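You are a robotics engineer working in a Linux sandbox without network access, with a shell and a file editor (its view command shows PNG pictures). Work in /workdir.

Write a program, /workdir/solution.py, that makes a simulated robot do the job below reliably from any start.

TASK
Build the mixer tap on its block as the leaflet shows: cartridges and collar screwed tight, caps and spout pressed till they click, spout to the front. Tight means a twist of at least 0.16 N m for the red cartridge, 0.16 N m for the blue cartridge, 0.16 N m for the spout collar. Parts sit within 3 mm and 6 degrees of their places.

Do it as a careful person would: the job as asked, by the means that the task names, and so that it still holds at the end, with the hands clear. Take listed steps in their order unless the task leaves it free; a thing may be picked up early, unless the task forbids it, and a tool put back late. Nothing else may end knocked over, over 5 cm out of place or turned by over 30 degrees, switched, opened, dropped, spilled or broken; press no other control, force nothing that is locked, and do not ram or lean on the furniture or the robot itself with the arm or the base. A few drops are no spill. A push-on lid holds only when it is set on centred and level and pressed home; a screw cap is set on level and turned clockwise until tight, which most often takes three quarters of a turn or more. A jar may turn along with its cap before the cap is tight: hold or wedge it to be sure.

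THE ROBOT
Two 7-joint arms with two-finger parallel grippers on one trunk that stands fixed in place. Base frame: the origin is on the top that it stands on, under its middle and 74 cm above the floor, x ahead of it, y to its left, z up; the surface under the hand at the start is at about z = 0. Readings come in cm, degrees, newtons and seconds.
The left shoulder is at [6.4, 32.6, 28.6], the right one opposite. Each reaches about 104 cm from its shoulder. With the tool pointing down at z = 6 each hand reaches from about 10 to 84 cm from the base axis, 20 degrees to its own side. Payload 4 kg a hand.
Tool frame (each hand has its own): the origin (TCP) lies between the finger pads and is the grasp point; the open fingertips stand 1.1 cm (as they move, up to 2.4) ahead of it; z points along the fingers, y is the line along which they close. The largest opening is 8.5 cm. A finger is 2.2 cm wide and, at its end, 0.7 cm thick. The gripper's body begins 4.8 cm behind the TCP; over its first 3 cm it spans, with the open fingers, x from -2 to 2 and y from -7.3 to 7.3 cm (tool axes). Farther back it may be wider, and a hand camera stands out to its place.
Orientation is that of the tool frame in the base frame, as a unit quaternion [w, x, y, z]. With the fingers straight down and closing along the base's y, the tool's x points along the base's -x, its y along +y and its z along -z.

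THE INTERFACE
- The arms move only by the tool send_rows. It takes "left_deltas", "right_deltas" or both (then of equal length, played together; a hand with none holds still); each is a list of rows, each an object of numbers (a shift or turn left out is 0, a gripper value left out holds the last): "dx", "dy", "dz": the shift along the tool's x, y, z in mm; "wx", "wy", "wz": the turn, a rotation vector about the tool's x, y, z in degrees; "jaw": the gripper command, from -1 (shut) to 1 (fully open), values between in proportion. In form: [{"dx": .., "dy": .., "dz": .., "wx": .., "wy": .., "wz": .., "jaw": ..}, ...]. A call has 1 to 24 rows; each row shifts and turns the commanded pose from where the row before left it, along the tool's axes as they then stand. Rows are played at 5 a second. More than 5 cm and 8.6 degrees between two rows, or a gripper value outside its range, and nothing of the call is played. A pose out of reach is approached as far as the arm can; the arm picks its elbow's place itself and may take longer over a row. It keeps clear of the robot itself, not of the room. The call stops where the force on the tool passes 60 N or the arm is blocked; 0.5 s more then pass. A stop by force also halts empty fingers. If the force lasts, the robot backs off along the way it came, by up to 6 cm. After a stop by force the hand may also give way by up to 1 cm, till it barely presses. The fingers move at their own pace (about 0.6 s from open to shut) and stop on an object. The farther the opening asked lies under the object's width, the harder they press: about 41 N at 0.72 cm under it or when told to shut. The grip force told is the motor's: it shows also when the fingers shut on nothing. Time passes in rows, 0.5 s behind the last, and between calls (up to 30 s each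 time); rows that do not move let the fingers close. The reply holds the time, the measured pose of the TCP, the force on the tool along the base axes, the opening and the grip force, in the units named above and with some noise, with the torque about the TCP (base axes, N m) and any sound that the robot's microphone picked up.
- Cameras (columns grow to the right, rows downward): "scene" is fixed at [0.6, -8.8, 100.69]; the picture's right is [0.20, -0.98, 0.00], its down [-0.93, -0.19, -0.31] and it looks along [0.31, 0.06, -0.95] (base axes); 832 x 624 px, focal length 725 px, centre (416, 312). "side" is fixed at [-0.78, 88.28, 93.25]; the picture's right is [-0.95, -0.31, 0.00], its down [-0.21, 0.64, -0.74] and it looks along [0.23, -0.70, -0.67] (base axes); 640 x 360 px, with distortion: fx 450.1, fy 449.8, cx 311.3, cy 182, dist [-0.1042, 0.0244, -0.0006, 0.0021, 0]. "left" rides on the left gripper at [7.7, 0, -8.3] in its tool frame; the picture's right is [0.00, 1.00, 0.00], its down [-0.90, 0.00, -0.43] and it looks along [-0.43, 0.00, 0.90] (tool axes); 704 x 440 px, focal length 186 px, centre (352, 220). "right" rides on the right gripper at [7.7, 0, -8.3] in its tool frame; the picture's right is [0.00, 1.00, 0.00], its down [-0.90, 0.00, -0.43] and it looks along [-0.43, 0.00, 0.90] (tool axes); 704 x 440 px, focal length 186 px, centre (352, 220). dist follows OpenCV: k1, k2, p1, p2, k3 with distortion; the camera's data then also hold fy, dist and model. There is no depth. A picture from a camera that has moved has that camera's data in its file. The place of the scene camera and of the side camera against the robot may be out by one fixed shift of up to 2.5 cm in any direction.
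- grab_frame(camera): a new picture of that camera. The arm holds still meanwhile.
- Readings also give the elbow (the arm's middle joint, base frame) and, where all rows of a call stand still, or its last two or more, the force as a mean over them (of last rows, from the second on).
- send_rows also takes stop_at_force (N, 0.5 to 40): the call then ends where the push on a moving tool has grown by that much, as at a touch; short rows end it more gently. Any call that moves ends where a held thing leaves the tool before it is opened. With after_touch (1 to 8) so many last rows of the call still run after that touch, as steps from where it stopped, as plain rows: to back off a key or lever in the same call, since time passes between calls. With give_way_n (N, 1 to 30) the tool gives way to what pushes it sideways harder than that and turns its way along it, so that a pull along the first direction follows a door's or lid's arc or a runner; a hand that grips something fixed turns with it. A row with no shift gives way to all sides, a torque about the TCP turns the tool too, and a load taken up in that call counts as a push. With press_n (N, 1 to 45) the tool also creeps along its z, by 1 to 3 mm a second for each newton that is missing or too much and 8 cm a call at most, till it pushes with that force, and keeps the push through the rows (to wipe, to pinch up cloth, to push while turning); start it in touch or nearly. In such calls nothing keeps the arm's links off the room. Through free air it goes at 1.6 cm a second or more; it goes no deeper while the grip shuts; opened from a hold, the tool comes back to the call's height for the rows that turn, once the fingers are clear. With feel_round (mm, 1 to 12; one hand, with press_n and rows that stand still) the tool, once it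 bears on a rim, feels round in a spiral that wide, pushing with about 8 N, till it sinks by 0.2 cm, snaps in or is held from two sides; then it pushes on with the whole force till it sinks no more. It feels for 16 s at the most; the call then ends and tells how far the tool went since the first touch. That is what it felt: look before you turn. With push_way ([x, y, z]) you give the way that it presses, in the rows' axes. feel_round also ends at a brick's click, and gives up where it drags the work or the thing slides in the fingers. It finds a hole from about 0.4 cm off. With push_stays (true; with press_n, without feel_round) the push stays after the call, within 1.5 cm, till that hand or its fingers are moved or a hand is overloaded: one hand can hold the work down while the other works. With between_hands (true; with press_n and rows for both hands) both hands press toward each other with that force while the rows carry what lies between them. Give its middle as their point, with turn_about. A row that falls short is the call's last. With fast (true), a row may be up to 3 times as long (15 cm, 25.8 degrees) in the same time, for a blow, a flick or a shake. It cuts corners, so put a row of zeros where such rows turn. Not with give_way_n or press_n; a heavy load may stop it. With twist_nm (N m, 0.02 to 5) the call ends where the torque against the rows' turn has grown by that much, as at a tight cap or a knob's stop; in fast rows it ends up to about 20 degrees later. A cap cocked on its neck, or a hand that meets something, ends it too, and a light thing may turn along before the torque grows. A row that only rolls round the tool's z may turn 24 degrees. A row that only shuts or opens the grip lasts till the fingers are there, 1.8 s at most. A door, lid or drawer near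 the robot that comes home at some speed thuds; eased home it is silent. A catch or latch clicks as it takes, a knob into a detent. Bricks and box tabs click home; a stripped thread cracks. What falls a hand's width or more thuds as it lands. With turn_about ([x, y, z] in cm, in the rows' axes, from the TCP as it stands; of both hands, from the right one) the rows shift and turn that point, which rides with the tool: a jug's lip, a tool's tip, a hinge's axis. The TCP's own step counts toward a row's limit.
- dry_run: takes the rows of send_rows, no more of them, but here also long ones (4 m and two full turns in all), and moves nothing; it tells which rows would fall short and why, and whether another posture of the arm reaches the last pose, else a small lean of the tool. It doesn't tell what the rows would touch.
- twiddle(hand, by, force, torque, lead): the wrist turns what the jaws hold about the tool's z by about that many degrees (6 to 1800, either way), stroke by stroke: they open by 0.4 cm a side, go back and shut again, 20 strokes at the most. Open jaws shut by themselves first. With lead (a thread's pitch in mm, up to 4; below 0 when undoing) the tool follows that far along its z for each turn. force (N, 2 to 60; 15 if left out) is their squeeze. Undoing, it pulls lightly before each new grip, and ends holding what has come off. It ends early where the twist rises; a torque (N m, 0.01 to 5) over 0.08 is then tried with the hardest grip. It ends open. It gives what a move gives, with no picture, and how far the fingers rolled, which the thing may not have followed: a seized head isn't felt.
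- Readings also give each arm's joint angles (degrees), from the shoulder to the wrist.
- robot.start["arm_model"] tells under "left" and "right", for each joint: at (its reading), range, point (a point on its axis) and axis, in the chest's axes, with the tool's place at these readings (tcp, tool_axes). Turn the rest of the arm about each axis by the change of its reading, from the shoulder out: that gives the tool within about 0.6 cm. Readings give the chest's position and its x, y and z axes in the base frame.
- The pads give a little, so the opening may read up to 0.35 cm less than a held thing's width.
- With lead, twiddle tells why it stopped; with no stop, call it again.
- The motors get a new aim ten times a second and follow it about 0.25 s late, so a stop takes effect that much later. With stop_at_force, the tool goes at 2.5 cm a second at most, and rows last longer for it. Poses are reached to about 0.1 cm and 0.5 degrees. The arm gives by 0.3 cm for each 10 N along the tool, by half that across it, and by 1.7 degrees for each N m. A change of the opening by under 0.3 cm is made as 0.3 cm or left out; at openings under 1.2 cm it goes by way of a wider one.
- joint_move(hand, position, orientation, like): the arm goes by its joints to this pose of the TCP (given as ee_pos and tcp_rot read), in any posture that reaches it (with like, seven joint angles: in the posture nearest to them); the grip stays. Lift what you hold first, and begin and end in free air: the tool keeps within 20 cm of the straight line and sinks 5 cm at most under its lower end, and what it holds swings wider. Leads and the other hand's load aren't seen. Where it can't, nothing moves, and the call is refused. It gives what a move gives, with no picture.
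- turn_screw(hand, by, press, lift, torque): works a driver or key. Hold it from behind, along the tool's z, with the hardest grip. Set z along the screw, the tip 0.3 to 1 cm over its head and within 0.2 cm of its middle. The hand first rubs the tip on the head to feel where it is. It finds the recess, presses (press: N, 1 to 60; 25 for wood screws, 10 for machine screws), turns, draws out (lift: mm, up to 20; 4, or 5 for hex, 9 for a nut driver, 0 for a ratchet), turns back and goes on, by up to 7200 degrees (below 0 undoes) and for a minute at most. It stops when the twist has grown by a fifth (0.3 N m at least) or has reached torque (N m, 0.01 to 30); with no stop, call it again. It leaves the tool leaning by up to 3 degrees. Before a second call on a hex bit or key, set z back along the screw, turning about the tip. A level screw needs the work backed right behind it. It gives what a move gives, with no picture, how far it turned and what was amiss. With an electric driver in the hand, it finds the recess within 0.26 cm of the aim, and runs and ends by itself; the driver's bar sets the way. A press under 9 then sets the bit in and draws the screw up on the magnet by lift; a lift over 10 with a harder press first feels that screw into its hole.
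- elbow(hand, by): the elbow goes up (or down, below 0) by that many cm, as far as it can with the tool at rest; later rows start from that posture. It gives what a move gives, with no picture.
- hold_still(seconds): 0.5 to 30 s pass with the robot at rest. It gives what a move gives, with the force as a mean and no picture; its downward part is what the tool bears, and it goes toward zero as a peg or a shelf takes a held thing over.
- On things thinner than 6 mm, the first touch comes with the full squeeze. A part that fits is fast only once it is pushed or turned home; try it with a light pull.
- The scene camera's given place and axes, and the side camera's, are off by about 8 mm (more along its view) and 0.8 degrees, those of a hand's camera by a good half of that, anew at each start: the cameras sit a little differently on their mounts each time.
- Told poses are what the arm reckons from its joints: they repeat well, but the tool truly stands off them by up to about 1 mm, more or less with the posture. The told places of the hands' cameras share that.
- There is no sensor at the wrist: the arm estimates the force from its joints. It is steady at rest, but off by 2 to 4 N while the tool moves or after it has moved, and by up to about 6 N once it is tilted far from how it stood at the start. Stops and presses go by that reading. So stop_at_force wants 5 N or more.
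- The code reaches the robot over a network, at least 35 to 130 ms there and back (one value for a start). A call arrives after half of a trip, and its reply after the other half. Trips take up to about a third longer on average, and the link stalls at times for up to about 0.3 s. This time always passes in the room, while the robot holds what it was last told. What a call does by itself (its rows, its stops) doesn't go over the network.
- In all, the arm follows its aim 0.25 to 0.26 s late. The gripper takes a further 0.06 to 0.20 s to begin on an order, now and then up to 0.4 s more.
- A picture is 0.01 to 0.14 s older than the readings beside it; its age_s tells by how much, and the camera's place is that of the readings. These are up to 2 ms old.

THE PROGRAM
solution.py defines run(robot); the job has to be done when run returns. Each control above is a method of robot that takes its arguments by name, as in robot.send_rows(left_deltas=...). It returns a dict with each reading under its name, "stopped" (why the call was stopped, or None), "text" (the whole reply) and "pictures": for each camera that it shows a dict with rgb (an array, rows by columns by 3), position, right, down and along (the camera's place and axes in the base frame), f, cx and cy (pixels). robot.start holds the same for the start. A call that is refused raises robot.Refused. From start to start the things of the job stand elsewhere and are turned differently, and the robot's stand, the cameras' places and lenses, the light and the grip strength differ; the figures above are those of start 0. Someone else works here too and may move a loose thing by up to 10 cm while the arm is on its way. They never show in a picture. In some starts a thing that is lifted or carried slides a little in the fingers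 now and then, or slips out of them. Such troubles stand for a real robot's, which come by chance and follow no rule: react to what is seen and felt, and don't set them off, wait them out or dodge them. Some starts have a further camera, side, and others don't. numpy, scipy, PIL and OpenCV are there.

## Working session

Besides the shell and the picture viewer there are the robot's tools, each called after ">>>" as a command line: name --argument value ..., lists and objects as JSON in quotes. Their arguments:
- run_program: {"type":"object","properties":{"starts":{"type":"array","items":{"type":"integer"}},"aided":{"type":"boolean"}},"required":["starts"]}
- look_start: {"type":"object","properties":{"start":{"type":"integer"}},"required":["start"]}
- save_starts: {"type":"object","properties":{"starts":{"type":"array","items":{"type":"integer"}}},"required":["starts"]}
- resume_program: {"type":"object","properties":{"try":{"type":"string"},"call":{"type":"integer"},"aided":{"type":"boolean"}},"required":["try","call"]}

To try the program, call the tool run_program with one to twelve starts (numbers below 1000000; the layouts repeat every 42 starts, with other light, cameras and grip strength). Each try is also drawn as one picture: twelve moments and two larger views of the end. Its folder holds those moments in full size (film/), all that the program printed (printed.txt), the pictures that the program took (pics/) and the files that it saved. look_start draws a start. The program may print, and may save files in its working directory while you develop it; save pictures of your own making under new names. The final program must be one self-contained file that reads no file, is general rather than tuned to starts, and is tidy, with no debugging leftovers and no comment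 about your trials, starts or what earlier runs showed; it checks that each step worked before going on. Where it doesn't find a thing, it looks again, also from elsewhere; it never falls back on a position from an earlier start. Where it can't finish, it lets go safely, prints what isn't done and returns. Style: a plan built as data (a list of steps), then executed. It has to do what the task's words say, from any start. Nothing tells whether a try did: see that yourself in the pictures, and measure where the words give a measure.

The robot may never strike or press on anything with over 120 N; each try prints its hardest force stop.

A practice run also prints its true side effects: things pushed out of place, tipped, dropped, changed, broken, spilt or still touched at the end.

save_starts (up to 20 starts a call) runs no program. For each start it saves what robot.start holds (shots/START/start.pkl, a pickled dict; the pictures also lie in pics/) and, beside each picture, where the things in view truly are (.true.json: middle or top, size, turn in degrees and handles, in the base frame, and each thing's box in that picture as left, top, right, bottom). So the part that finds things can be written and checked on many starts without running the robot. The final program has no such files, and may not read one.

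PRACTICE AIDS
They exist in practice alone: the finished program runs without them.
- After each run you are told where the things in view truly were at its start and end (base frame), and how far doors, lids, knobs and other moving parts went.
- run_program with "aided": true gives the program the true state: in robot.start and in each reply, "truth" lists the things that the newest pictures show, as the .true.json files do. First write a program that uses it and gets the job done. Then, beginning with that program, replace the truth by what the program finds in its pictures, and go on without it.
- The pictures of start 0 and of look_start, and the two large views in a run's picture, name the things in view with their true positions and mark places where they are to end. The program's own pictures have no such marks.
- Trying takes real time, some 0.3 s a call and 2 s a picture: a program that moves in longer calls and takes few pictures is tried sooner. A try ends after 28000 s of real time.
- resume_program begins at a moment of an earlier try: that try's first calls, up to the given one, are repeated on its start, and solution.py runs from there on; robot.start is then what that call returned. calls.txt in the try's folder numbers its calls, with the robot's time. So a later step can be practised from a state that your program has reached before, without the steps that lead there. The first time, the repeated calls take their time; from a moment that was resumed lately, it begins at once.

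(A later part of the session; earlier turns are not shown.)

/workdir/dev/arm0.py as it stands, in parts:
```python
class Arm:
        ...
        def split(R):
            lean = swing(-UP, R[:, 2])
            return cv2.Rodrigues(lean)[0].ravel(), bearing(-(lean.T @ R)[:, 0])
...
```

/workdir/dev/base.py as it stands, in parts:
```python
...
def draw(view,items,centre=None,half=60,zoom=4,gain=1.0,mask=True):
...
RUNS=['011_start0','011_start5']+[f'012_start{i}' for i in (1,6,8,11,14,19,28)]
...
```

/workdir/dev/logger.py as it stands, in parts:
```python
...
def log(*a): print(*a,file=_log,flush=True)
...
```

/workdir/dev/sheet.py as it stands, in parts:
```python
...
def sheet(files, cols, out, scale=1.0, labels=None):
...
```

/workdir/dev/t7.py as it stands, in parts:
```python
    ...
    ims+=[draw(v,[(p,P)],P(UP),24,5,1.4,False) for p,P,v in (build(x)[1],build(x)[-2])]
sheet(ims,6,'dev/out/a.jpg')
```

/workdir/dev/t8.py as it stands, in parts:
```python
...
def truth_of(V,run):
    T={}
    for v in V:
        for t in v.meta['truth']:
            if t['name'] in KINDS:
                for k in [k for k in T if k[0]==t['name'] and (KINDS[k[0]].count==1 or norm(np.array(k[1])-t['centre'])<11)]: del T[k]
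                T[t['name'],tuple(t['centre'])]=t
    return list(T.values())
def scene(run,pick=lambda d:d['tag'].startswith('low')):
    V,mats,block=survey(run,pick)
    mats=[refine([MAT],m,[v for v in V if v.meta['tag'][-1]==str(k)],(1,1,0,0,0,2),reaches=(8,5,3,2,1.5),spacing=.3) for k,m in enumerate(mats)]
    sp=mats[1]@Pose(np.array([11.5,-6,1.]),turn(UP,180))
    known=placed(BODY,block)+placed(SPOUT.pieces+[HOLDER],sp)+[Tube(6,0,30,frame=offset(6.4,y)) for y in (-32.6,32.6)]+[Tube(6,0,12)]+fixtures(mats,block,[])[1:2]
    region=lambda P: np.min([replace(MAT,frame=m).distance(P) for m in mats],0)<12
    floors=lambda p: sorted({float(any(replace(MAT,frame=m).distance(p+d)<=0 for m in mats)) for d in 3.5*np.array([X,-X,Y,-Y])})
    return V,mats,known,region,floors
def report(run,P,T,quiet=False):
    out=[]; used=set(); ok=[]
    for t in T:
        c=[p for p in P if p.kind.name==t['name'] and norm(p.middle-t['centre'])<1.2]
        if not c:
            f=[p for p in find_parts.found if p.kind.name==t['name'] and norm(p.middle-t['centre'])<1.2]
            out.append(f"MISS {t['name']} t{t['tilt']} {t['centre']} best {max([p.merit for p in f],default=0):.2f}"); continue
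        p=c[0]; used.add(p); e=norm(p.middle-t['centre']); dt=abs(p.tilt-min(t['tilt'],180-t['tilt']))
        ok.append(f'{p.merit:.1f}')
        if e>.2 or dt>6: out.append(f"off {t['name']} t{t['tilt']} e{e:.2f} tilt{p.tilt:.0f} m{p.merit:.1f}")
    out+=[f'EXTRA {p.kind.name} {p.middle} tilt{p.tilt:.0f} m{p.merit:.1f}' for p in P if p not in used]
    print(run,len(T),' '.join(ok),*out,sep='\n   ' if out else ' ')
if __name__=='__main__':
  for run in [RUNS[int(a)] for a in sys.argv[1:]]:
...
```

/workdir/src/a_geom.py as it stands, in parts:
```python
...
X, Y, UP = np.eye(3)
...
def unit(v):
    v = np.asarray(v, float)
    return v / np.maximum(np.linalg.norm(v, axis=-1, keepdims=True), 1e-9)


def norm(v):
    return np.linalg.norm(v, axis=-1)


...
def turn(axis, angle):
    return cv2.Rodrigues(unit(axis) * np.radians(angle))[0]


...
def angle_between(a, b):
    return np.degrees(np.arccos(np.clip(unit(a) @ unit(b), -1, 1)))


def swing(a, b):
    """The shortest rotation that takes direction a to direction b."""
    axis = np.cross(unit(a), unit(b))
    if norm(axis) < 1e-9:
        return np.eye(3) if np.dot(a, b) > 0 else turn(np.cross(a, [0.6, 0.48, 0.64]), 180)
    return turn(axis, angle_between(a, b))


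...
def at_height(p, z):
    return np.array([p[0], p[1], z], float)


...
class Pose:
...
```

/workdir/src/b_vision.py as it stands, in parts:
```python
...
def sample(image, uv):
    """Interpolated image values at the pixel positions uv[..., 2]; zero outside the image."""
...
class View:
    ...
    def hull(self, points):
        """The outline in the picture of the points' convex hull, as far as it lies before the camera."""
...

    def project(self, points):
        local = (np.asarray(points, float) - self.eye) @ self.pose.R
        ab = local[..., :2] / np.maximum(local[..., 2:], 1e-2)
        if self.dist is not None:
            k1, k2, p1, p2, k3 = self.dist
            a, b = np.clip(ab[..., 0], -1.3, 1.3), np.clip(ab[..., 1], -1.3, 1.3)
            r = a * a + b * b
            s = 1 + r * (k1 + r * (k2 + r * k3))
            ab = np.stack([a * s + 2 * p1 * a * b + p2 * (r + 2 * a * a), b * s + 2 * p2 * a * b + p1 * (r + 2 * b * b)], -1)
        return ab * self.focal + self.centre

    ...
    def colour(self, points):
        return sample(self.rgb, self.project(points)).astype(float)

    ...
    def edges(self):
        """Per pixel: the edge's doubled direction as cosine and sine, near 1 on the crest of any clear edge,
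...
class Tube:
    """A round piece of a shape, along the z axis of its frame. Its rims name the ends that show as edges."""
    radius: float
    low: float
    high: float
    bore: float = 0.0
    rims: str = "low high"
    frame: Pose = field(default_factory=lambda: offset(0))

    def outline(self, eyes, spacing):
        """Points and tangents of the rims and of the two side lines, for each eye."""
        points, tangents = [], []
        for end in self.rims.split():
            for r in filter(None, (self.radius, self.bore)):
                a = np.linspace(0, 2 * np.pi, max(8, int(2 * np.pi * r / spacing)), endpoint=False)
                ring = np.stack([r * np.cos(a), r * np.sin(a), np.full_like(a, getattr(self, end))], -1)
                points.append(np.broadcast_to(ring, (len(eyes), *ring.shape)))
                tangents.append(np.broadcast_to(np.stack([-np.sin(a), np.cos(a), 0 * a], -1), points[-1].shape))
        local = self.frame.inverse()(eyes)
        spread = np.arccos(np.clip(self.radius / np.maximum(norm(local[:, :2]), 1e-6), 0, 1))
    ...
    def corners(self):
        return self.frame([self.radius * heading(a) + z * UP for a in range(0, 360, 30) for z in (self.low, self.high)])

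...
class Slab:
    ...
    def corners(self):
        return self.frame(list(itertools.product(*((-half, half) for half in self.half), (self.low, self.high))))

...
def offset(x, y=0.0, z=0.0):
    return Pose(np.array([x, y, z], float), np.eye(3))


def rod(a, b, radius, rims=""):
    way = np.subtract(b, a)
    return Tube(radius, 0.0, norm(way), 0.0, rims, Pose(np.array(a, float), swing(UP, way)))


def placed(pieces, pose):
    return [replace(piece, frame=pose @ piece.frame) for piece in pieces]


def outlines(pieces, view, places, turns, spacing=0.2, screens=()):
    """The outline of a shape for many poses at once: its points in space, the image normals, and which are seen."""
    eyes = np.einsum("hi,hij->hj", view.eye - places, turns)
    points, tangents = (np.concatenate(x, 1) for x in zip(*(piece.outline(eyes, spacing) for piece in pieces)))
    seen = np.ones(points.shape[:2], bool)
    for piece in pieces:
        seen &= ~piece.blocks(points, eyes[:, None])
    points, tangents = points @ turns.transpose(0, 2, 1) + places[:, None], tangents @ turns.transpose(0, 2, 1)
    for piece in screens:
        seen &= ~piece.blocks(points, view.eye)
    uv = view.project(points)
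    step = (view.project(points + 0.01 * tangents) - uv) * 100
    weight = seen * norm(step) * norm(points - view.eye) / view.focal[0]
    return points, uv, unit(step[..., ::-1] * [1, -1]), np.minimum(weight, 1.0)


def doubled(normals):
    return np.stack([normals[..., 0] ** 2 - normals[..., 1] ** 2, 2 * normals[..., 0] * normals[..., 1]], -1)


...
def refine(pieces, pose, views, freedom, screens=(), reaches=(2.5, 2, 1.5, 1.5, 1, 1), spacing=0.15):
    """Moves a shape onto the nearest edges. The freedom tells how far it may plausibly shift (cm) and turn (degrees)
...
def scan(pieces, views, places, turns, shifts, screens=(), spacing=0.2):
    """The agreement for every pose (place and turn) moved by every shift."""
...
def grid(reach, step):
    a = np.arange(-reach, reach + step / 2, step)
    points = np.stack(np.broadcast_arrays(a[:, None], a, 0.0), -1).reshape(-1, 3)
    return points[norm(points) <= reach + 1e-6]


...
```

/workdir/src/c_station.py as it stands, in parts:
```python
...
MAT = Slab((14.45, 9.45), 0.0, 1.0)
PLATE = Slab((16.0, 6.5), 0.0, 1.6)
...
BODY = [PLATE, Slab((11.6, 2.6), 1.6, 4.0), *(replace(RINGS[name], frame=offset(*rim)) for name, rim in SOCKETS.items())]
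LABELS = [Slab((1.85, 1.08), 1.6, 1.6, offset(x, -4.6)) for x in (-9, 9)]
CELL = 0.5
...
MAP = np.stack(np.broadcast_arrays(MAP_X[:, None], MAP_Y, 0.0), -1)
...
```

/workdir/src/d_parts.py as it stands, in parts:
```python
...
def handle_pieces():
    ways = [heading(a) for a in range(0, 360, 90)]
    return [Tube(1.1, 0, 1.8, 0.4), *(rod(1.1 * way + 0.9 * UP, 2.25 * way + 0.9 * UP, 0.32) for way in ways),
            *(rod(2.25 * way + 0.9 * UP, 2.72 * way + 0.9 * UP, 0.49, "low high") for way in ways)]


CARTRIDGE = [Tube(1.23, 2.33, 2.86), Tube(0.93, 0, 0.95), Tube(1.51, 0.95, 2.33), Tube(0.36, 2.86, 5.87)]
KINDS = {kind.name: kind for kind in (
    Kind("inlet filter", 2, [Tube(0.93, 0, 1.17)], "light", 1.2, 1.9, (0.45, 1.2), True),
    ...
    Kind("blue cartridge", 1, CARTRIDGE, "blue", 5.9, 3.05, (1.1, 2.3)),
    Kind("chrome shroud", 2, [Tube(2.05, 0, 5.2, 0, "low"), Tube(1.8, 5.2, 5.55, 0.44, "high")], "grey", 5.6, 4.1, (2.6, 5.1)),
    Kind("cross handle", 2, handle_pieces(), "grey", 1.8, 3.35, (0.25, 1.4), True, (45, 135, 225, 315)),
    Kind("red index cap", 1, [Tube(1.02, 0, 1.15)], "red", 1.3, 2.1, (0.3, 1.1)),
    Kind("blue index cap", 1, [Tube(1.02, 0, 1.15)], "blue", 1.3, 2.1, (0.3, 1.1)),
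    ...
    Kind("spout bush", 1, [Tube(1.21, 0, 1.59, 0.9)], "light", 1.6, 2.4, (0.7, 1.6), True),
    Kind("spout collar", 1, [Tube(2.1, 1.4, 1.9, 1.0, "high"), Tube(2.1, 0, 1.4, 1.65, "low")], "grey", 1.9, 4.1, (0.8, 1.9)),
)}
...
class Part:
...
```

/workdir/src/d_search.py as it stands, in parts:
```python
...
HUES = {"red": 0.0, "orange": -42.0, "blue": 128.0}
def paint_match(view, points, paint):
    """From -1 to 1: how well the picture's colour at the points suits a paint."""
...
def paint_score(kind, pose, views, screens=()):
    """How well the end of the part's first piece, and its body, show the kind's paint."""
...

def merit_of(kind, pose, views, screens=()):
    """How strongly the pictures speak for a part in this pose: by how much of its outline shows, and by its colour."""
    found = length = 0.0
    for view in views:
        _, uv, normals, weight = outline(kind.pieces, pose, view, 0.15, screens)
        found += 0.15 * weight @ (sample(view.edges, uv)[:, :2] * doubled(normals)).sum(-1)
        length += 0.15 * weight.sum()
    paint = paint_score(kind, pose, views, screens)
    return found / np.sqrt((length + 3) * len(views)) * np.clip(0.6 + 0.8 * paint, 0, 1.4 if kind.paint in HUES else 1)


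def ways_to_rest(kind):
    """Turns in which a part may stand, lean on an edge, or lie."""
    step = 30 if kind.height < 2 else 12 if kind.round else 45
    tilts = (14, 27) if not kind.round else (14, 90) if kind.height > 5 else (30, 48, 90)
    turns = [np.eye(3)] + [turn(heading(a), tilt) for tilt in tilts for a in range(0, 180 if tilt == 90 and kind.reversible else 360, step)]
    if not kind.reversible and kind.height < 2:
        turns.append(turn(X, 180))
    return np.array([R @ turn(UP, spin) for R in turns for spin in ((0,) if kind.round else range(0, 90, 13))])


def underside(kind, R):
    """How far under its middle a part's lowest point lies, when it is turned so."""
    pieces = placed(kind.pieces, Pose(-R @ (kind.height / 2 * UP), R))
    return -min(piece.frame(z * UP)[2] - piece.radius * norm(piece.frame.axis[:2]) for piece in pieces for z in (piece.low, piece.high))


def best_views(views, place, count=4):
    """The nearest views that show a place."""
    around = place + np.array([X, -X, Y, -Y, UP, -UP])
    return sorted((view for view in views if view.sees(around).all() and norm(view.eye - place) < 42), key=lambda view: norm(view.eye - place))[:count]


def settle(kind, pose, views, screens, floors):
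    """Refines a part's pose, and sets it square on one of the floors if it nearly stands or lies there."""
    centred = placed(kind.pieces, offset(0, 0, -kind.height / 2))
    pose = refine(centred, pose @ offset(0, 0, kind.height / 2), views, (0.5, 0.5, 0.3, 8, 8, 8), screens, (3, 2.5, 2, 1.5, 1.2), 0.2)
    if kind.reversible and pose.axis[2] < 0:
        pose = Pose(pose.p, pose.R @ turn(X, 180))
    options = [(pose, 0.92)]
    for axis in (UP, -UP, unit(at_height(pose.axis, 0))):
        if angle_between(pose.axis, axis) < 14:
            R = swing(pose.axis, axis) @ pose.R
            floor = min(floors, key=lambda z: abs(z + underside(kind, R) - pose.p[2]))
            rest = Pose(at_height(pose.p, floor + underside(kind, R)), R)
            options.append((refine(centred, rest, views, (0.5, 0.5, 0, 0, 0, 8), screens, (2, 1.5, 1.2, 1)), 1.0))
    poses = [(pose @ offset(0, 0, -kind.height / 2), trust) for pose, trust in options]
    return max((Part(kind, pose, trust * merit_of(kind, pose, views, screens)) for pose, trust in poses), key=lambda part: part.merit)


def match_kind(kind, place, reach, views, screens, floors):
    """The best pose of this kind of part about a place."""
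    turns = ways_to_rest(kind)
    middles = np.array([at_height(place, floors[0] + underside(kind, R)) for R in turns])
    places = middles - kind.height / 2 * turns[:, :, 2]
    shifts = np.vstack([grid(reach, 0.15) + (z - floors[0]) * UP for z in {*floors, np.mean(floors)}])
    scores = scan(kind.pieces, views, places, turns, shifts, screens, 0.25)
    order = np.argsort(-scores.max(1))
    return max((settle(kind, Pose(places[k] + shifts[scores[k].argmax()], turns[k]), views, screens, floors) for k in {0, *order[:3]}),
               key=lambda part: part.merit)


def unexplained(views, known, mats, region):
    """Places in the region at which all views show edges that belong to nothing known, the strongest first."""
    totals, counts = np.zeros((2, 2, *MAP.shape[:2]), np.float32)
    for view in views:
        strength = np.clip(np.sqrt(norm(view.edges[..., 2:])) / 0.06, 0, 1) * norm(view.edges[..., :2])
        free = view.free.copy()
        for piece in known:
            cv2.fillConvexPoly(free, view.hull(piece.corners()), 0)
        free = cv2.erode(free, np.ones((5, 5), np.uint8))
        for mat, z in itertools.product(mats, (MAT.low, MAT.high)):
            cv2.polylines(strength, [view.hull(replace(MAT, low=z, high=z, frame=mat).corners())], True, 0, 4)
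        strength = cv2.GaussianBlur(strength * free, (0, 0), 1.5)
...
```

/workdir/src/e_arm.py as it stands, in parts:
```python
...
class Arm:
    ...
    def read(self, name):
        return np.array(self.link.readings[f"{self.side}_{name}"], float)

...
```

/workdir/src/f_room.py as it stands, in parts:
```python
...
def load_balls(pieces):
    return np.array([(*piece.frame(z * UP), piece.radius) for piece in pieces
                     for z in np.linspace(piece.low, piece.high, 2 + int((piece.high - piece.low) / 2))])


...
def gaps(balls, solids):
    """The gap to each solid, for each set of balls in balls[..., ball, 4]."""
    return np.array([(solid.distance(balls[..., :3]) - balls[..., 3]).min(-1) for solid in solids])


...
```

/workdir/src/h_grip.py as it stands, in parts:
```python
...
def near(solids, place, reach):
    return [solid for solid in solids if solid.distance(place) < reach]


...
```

```bash
cd /workdir; cat > dev/t9.py <<'E'
exec(open('/workdir/dev/t8.py').read().split("if __name__")[0])
run=RUNS[int(sys.argv[1])]; V,mats,known,region,floors=scene(run); C=unexplained(V,known,mats,region); ims=[]
for k in eval(sys.argv[2]):
    v=V[k]; im=draw(v,[],None,(352,220),1.3,1.2,False)
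    for i,c in enumerate(C):
        u=v.project(c+1.6*UP)*1.3
        if abs(u).max()<2000: cv2.putText(im,str(i),(int(u[0])-6,int(u[1])+4),0,.42,(0,255,255),1)
    ims.append(im)
sheet(ims,2,'dev/out/a.jpg')
E
python3 dev/t9.py 0 "[1,4,7,10]"
```

```text
(no output)
```

View /workdir/dev/out/a.jpg

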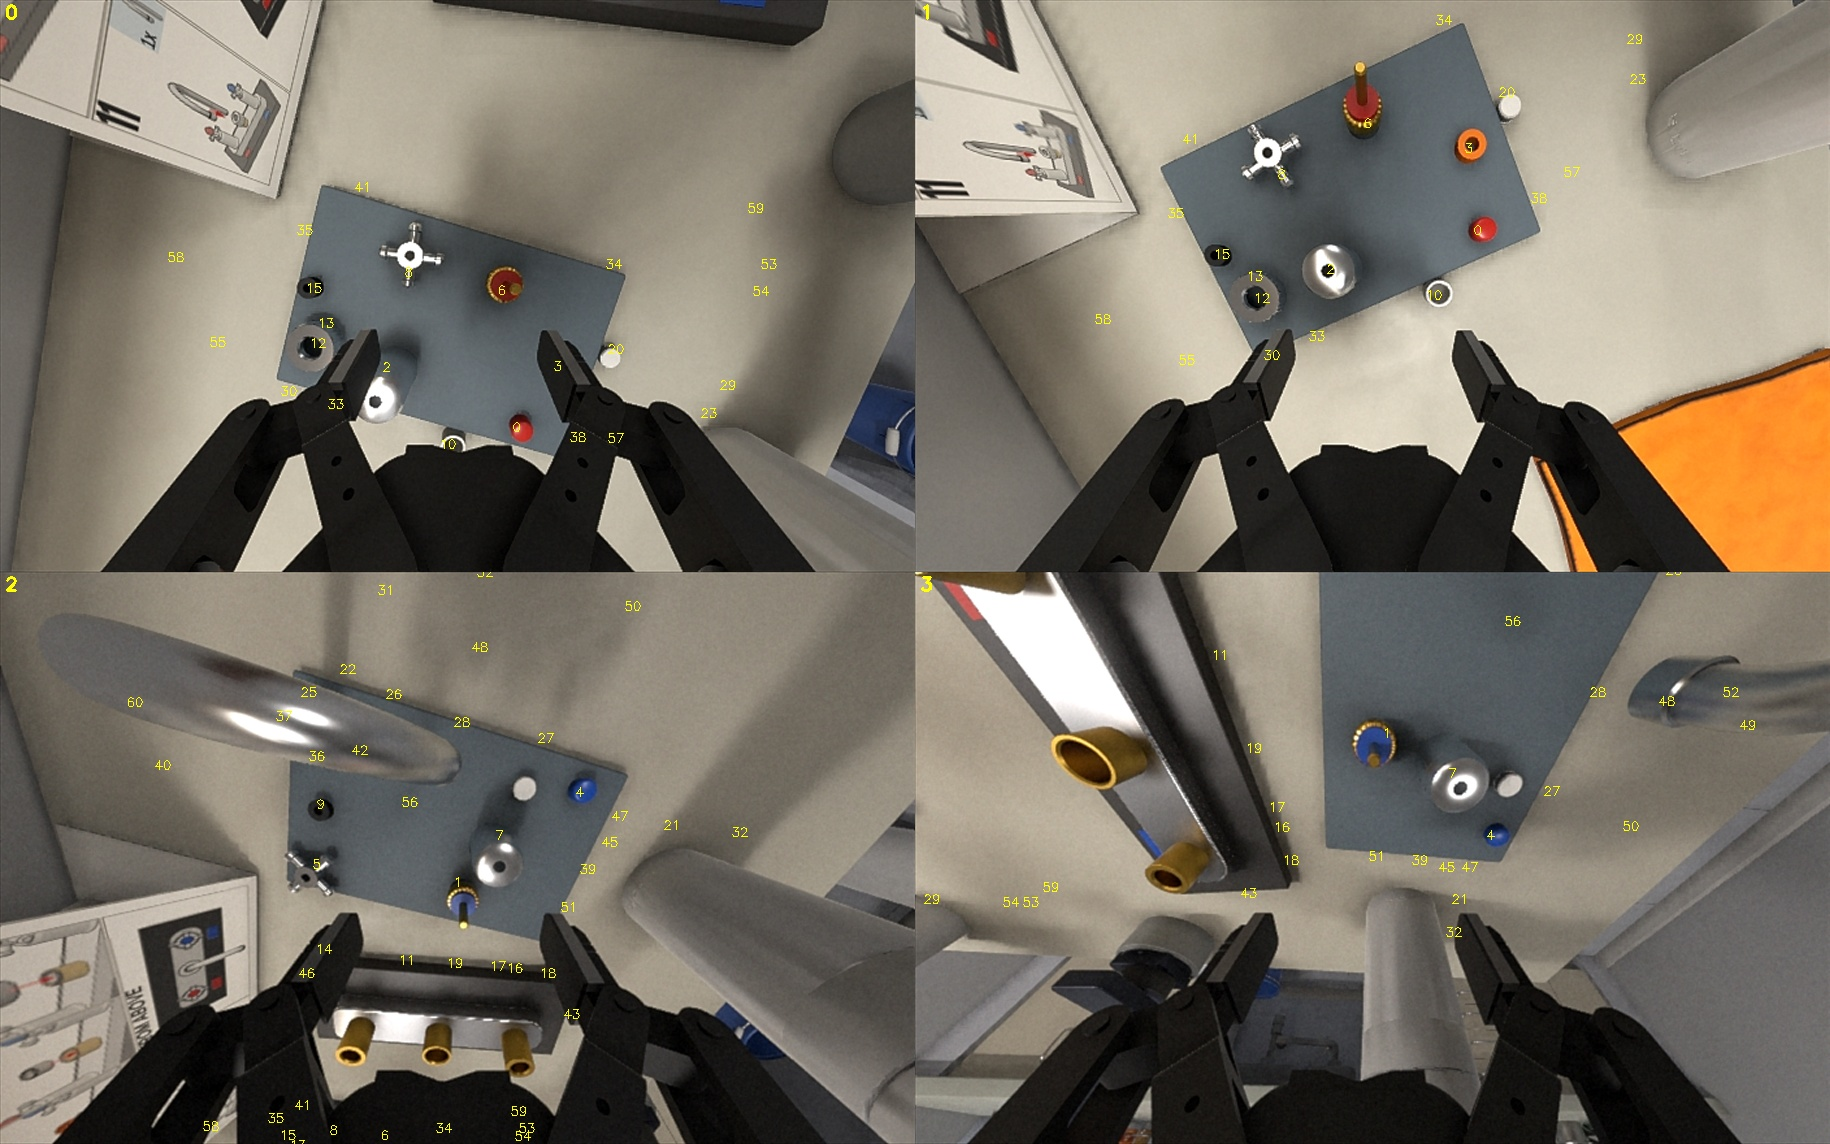

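```bash
cd /workdir; python3 - <<'E'
s=open('src/d_search.py').read()
a=s.index('def merit_of'); b=s.index('def ways_to_rest')
s=s[:a]+'''def merit_of(kind, pose, views, screens=()):
    """How strongly the pictures speak for a part in this pose: by how much of its outline shows, and by its colour."""
    found = length = 0.0
    for view in views:
        _, uv, normals, weight = outline(kind.pieces, pose, view, 0.15, screens)
        found += 0.15 * weight @ (sample(view.edges, uv)[:, :2] * doubled(normals)).sum(-1)
        length += 0.15 * weight.sum()
    paint = np.clip(0.6 + 0.8 * paint_score(kind, pose, views, screens), 0, 1.3 if kind.paint in HUES else 1)
    return paint * found / (length + 4) ** 0.6 / (len(views) + 0.5) ** 0.4


'''+s[b:]
a=s.index('def settle')
s=s[:a]+'''def settle(kind, pose, views, screens, floors):
    """Refines a part's pose, and sets it square on one of the floors if it nearly stands or lies there."""
    centred = placed(kind.pieces, offset(0, 0, -kind.height / 2))
    pose = refine(centred, pose @ offset(0, 0, kind.height / 2), views, (0.5, 0.5, 0.3, 8, 8, 8), screens, (3, 2.2, 1.6, 1.2), 0.25)
    if kind.reversible and pose.axis[2] < 0:
        pose = Pose(pose.p, pose.R @ turn(X, 180))
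    options = [(pose, 0.9)] if pose.p[2] - underside(kind, pose.R) > floors[0] - 0.3 else []
    for axis in (UP, -UP, unit(at_height(pose.axis, 0))):
        if angle_between(pose.axis, axis) < 14:
            R = swing(pose.axis, axis) @ pose.R
            rest = Pose(at_height(pose.p, min(np.add(floors, underside(kind, R)), key=lambda z: abs(z - pose.p[2]))), R)
            options.append((refine(centred, rest, views, (0.5, 0.5, 0, 0, 0, 8), screens, (2, 1.4, 1), 0.2), 1.0))
    poses = [(pose @ offset(0, 0, -kind.height / 2), trust * (0.8 if pose.axis[2] < -0.5 else 1)) for pose, trust in options]
    return [Part(kind, pose, trust * merit_of(kind, pose, views, screens)) for pose, trust in poses]


def match_kind(kind, place, reach, views, screens, floors, turns):
    """The likeliest poses of this kind of part about a place."""
    places = np.array([at_height(place, floors[0] + underside(kind, R)) - kind.height / 2 * R[:, 2] for R in turns])
    shifts = np.vstack([grid(reach, 0.15) + (z - floors[0]) * UP for z in {*floors, np.mean(floors)}])
    scores = scan(kind.pieces, views, places, turns, shifts, screens, 0.25)
    return [part for k in np.argsort(-scores.max(1))[:1 + len(turns) // 20] if scores[k].max() > 0.12
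            for part in settle(kind, Pose(places[k] + shifts[scores[k].argmax()], turns[k]), views, screens, floors)]


def unexplained(views, known, region):
    """Places in the region at which all views show edges that belong to nothing known, the strongest first."""
    totals, counts = np.zeros((2, 2, *MAP.shape[:2]), np.float32)
    for view in views:
        free = view.free.copy()
        for piece in known:
            cv2.fillConvexPoly(free, view.hull(piece.corners()), 0)
        free = cv2.erode(free, np.ones((5, 5), np.uint8))
        strength = cv2.GaussianBlur(np.clip(np.sqrt(norm(view.edges[..., 2:])) / 0.07 - 0.4, 0, 1) * free, (0, 0), 1.5)
        for k, z in enumerate((1.6, 5.5)):
            uv = view.project(MAP + z * UP)
            weight = sample(free, uv) / norm(MAP + z * UP - view.eye) ** 3
            totals[k] += weight * np.log(cv2.GaussianBlur(sample(strength, uv), (0, 0), 0.6 / CELL) + 0.01)
            counts[k] += weight
    field = (np.exp(totals / (counts + 1e-12)) * (counts > 36.0 ** -3)).max(0) * region(MAP)
    cells = np.argwhere((field == cv2.dilate(field, np.ones((7, 7), np.uint8))) & (field > 0.04))
    return [MAP[tuple(cell)] for cell in sorted(cells, key=lambda cell: -field[tuple(cell)])]


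def overlap(a, b):
    return any(gaps(load_balls(one.pieces) * [1, 1, 1, 0.4], other.pieces).min() < 0 for one, other in ((a, b), (b, a)))


def find_parts(views, wanted, known, region, floors_at):
    """The wanted kinds of parts, as far as the views show them. Those that clearly stand upright are found first."""
    chosen, found, wanted, tried = [], [], list(wanted), []
    for upright, least in ((True, SURE), (False, SURE), (False, FAIR)):
        solids = known + [piece for part in chosen for piece in part.pieces]
        for place in unexplained(views, solids, region)[:4 + 2 * len(wanted)]:
            close = best_views(views, place + 2 * UP)
            if not close or any(norm(place - other) < 1 for other in tried):
                continue
            tried += [] if upright else [place]
            spot = place + 1.7 * UP + grid(2.0, 0.3)
            for kind in dict.fromkeys(wanted):
                if np.mean([(paint_match(view, spot, kind.paint) > 0.3).sum() > 4 for view in close]) > 0.4:
                    turns = np.array([R for R in ways_to_rest(kind) if R[2, 2] > 0.99 or not upright])
                    reach = 0.9 + 0.3 * max(2 * kind.radius, kind.height)
                    found += match_kind(kind, place, reach, close, near(solids, place, 12), floors_at(place), turns)
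        for part in sorted(found, key=lambda part: -part.merit):
            if part.merit > least and part.kind in wanted and not any(overlap(part, other) for other in chosen):
                chosen.append(part)
                wanted.remove(part.kind)
    find_parts.found = found
    return chosen


FAIR, SURE = 0.7, 1.2
'''
open('src/d_search.py','w').write(s)
s=open('src/b_vision.py').read()
s=s.replace('''    def project(self''','''    def discount(self, slab):
        """Wipes out the edges of a slab whose place is known."""
        keep = np.ones_like(self.free)
        for z in (slab.low, slab.high):
            cv2.polylines(keep, [self.hull(replace(slab, low=z, high=z).corners())], True, 0, 2)
        self._edges = self.edges * keep[..., None]

    def project(self''')
s=s.replace('''    frame: Pose = field(default_factory=lambda: offset(0))

    def outline(self, eyes, spacing):
        """Points''','''    frame: Pose = field(default_factory=lambda: offset(0))
    shows: float = 1.0

    def outline(self, eyes, spacing):
        """Points''').replace('''Its rims name the ends that show as edges."""''','''Its rims name the ends that show as edges.
    A mirror's outline shows less than that of a painted piece."""''')
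s=s.replace('''    frame: Pose = field(default_factory=lambda: offset(0))

    def outline(self, eyes, spacing):
        points''','''    frame: Pose = field(default_factory=lambda: offset(0))
    shows: float = 1.0

    def outline(self, eyes, spacing):
        points''')
s=s.replace('''    points, tangents = (np.concatenate(x, 1) for x in zip(*(piece.outline(eyes, spacing) for piece in pieces)))
''','''    points, tangents = zip(*(piece.outline(eyes, spacing) for piece in pieces))
    shows = np.repeat([piece.shows for piece in pieces], [each.shape[1] for each in points])
    points, tangents = np.concatenate(points, 1), np.concatenate(tangents, 1)
''').replace("np.minimum(weight, 1.0)","np.minimum(weight, 1.0) * shows")
s=s.replace('def rod(a, b, radius, rims=""):','def rod(a, b, radius, rims="", shows=1.0):').replace("swing(UP, way)))","swing(UP, way)), shows)")
open('src/b_vision.py','w').write(s)
s=open('src/d_parts.py').read()
s=s.replace('0.9 * UP, 0.32)','0.9 * UP, 0.32, "", 0.6)').replace('0.49, "low high")','0.49, "low high", 0.4)')
s=s.replace('[Tube(2.05, 0, 5.2, 0, "low"), Tube(1.8, 5.2, 5.55, 0.44, "high")]','SHROUD').replace('[Tube(1.02, 0, 1.15)]','CAP').replace('[Tube(2.1, 1.4, 1.9, 1.0, "high"), Tube(2.1, 0, 1.4, 1.65, "low")]','COLLAR')
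s=s.replace("KINDS = {",'''SHROUD = [Tube(2.05, 0, 5.2, 0, "low", shows=0.45), Tube(1.8, 5.2, 5.55, 0.44, "high")]
CAP = [Tube(1.02, 0.6, 1.15, 0, "high"), Tube(1.02, 0, 0.6, 0.4, "low")]
COLLAR = [Tube(2.1, 1.4, 1.9, 1.0, "high"), Tube(2.1, 0, 1.4, 1.65, "low", shows=0.5)]
KINDS = {''')
open('src/d_parts.py','w').write(s)
s=open('dev/t8.py').read()
s=s.replace("known=placed(BODY,block)+","known=placed(BODY[1:]+LABELS,block)+").replace("    return V,mats,known","    for v in V:\n        for m in [replace(MAT,frame=m) for m in mats]+placed([PLATE],block): v.discount(m)\n    return V,mats,known").replace("known,mats,region","known,region")
s=s.replace("ok.append(f'{p.merit:.1f}')","ok.append(f'{t[\"name\"].split()[-1][:3]}{\"\" if t[\"tilt\"]<3 else \"*\"}{p.merit:.1f}')")
s=s.replace("    print(run,len(T)","    F=[p for p in find_parts.found if p.merit>.6 and not any(p.kind.name==t['name'] and norm(p.middle-t['centre'])<1.5 for t in T)]; F.sort(key=lambda p:-p.merit)\n    out+=['wrong: '+', '.join(f\"{p.kind.name} {p.merit:.1f}@{min(T,key=lambda t:norm(p.middle-t['centre']))['name'] if min(norm(p.middle-t['centre']) for t in T)<3 else p.middle}\" for p in F[:7:2])]\n    print(run,len(T)")
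open('dev/t8.py','w').write(s)
E
cat > dev/t8.sh <<'E'
cd /workdir; (python3 dev/t8.py $1 > /tmp/a.txt 2>&1 & python3 dev/t8.py $2 > /tmp/b.txt 2>&1; wait; cat /tmp/a.txt /tmp/b.txt)
E
sh dev/t8.sh "0 1" "2 3"
```

```text
29 s 49 cands 011_start0
   15
   fil1.0 sea1.4 shr0.8 han1.1 fil1.1 sea1.3 shr0.7 sea2.5 bus1.5 car2.5 cap2.0 car1.9 cap1.8 col1.8
   MISS cross handle t0 [42.7, -29.1, 1.9] best 0.70
   wrong: inlet filter 1.1@spout bush, spout bush 0.8@spout collar, spout collar 0.7@red index cap, chrome shroud 0.7@[ 40.77 -17.41   2.08]
44 s 45 cands 011_start5
   15
   fil1.4 sea1.2 shr*0.9 han1.0 fil1.0 sea1.5 han0.9 sea*1.7 bus1.4 car*1.2 cap1.8 car2.3 cap2.1 col1.6
   MISS chrome shroud t90 [26.2, -46.3, 2.1] best 0.48
   wrong: spout bush 0.9@inlet filter, spout bush 0.8@spout collar, valve seal 0.7@red cartridge, chrome shroud 0.7@[17.97 18.29  2.14]
40 s 37 cands 012_start1
   15
   fil1.1 sea1.2 han1.1 fil1.0 sea1.5 shr0.7 han*0.8 sea*1.6 bus*1.1 car2.3 cap1.9 car2.2 cap2.1 col2.0
   MISS chrome shroud t0 [22.7, 18.7, 3.8] best 0.60
   off spout bush t90 e0.27 tilt78 m1.1
   wrong: spout bush 1.0@[ 31.99 -17.8    1.63], spout bush 0.9@[ 25.02 -19.26   1.38], spout bush 0.8@spout collar, spout bush 0.7@[ 20.54 -19.5    1.72]
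46 s 53 cands 012_start6
   15
   sea1.0 han1.1 fil1.0 sea*1.1 shr0.7 sea2.0 bus1.8 car2.4 cap1.9 car*1.2 cap1.7 col1.4
   MISS inlet filter t90 [43.7, 40.8, 0.9] best 0.61
   MISS chrome shroud t0 [32.4, 32.2, 3.8] best 0.63
   MISS cross handle t0 [15.0, -26.0, 1.9] best 0.69
   wrong: inlet filter 0.8@spout bush, spout bush 0.7@spout collar, spout bush 0.7@inlet filter
```

```bash
cd /workdir; ls; wc -l src/*.py dev/*.py; cat src/a_geom.py
```

```text
dev
pics
runs
shots
solution.py
src
start0
    97 src/a_geom.py
   336 src/b_vision.py
   134 src/c_station.py
    79 src/d_parts.py
   140 src/d_search.py
   129 src/e_arm.py
    64 src/f_room.py
   158 src/g_bench.py
    81 src/h_grip.py
    92 dev/aid.py
    99 dev/arm0.py
    70 dev/base.py
    21 dev/exp.py
    13 dev/f1.py
    15 dev/fake.py
    19 dev/g1.py
    16 dev/g2.py
     7 dev/g3.py
     9 dev/geo.py
    30 dev/k0.py
    30 dev/k1.py
    44 dev/lib0.py
    27 dev/logger.py
    26 dev/ortho.py
    17 dev/p1.py
    15 dev/s1.py
    19 dev/sheet.py
     9 dev/st.py
     1 dev/state.py
    26 dev/t1.py
    19 dev/t2.py
     8 dev/t3.py
    17 dev/t4.py
    24 dev/t5.py
    15 dev/t6.py
    30 dev/t7.py
    38 dev/t8.py
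     9 dev/t9.py
    19 dev/truths.py
     6 dev/v.py
     6 dev/w.py
    41 dev/wall0.py
    37 dev/x.py
  2092 total
"""Builds the mixer tap on its block, step by step as the leaflet shows.

Lengths are in cm and angles in degrees, in the robot's base frame unless a name says otherwise.
"""
import itertools
from dataclasses import dataclass, field, replace

import cv2
import numpy as np
from scipy import ndimage
from scipy.optimize import least_squares
from scipy.spatial.transform import Rotation

cv2.setNumThreads(1)

# ----------------------------------------------------------------------------------------------
# Geometry
# ----------------------------------------------------------------------------------------------

X, Y, UP = np.eye(3)
DOWN = np.diag([-1.0, 1.0, -1.0])


def unit(v):
    v = np.asarray(v, float)
    return v / np.maximum(np.linalg.norm(v, axis=-1, keepdims=True), 1e-9)


def norm(v):
    return np.linalg.norm(v, axis=-1)


def wrap(angle, period=360.0):
    return (angle + period / 2) % period - period / 2


def turn(axis, angle):
    return cv2.Rodrigues(unit(axis) * np.radians(angle))[0]


def heading(angle):
    return np.array([np.cos(np.radians(angle)), np.sin(np.radians(angle)), 0.0])


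def bearing(v):
    return np.degrees(np.arctan2(v[1], v[0]))


def angle_between(a, b):
    return np.degrees(np.arccos(np.clip(unit(a) @ unit(b), -1, 1)))


def swing(a, b):
    """The shortest rotation that takes direction a to direction b."""
    axis = np.cross(unit(a), unit(b))
    if norm(axis) < 1e-9:
        return np.eye(3) if np.dot(a, b) > 0 else turn(np.cross(a, [0.6, 0.48, 0.64]), 180)
    return turn(axis, angle_between(a, b))


def tool_axes(yaw, pitch=0.0):
    """A tool that points down with level jaws; a positive pitch raises the side with the camera."""
    return turn(UP, yaw) @ DOWN @ turn(Y, pitch)


def at_height(p, z):
    return np.array([p[0], p[1], z], float)


@dataclass
class Pose:
    p: np.ndarray
    R: np.ndarray

    def __call__(self, points):
        return np.asarray(points, float) @ self.R.T + self.p

    def __matmul__(self, other):
        return Pose(self(other.p), self.R @ other.R)

    def inverse(self):
        return Pose(-self.R.T @ self.p, self.R.T)

    def shifted(self, by):
        return Pose(self.p + by, self.R)

    @property
    def axis(self):
        return self.R[:, 2]


class Trouble(Exception):
    """A move or a step did not go as it should."""


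class NoWay(Trouble):
    """A move was not begun, as it would not have been safe."""
```

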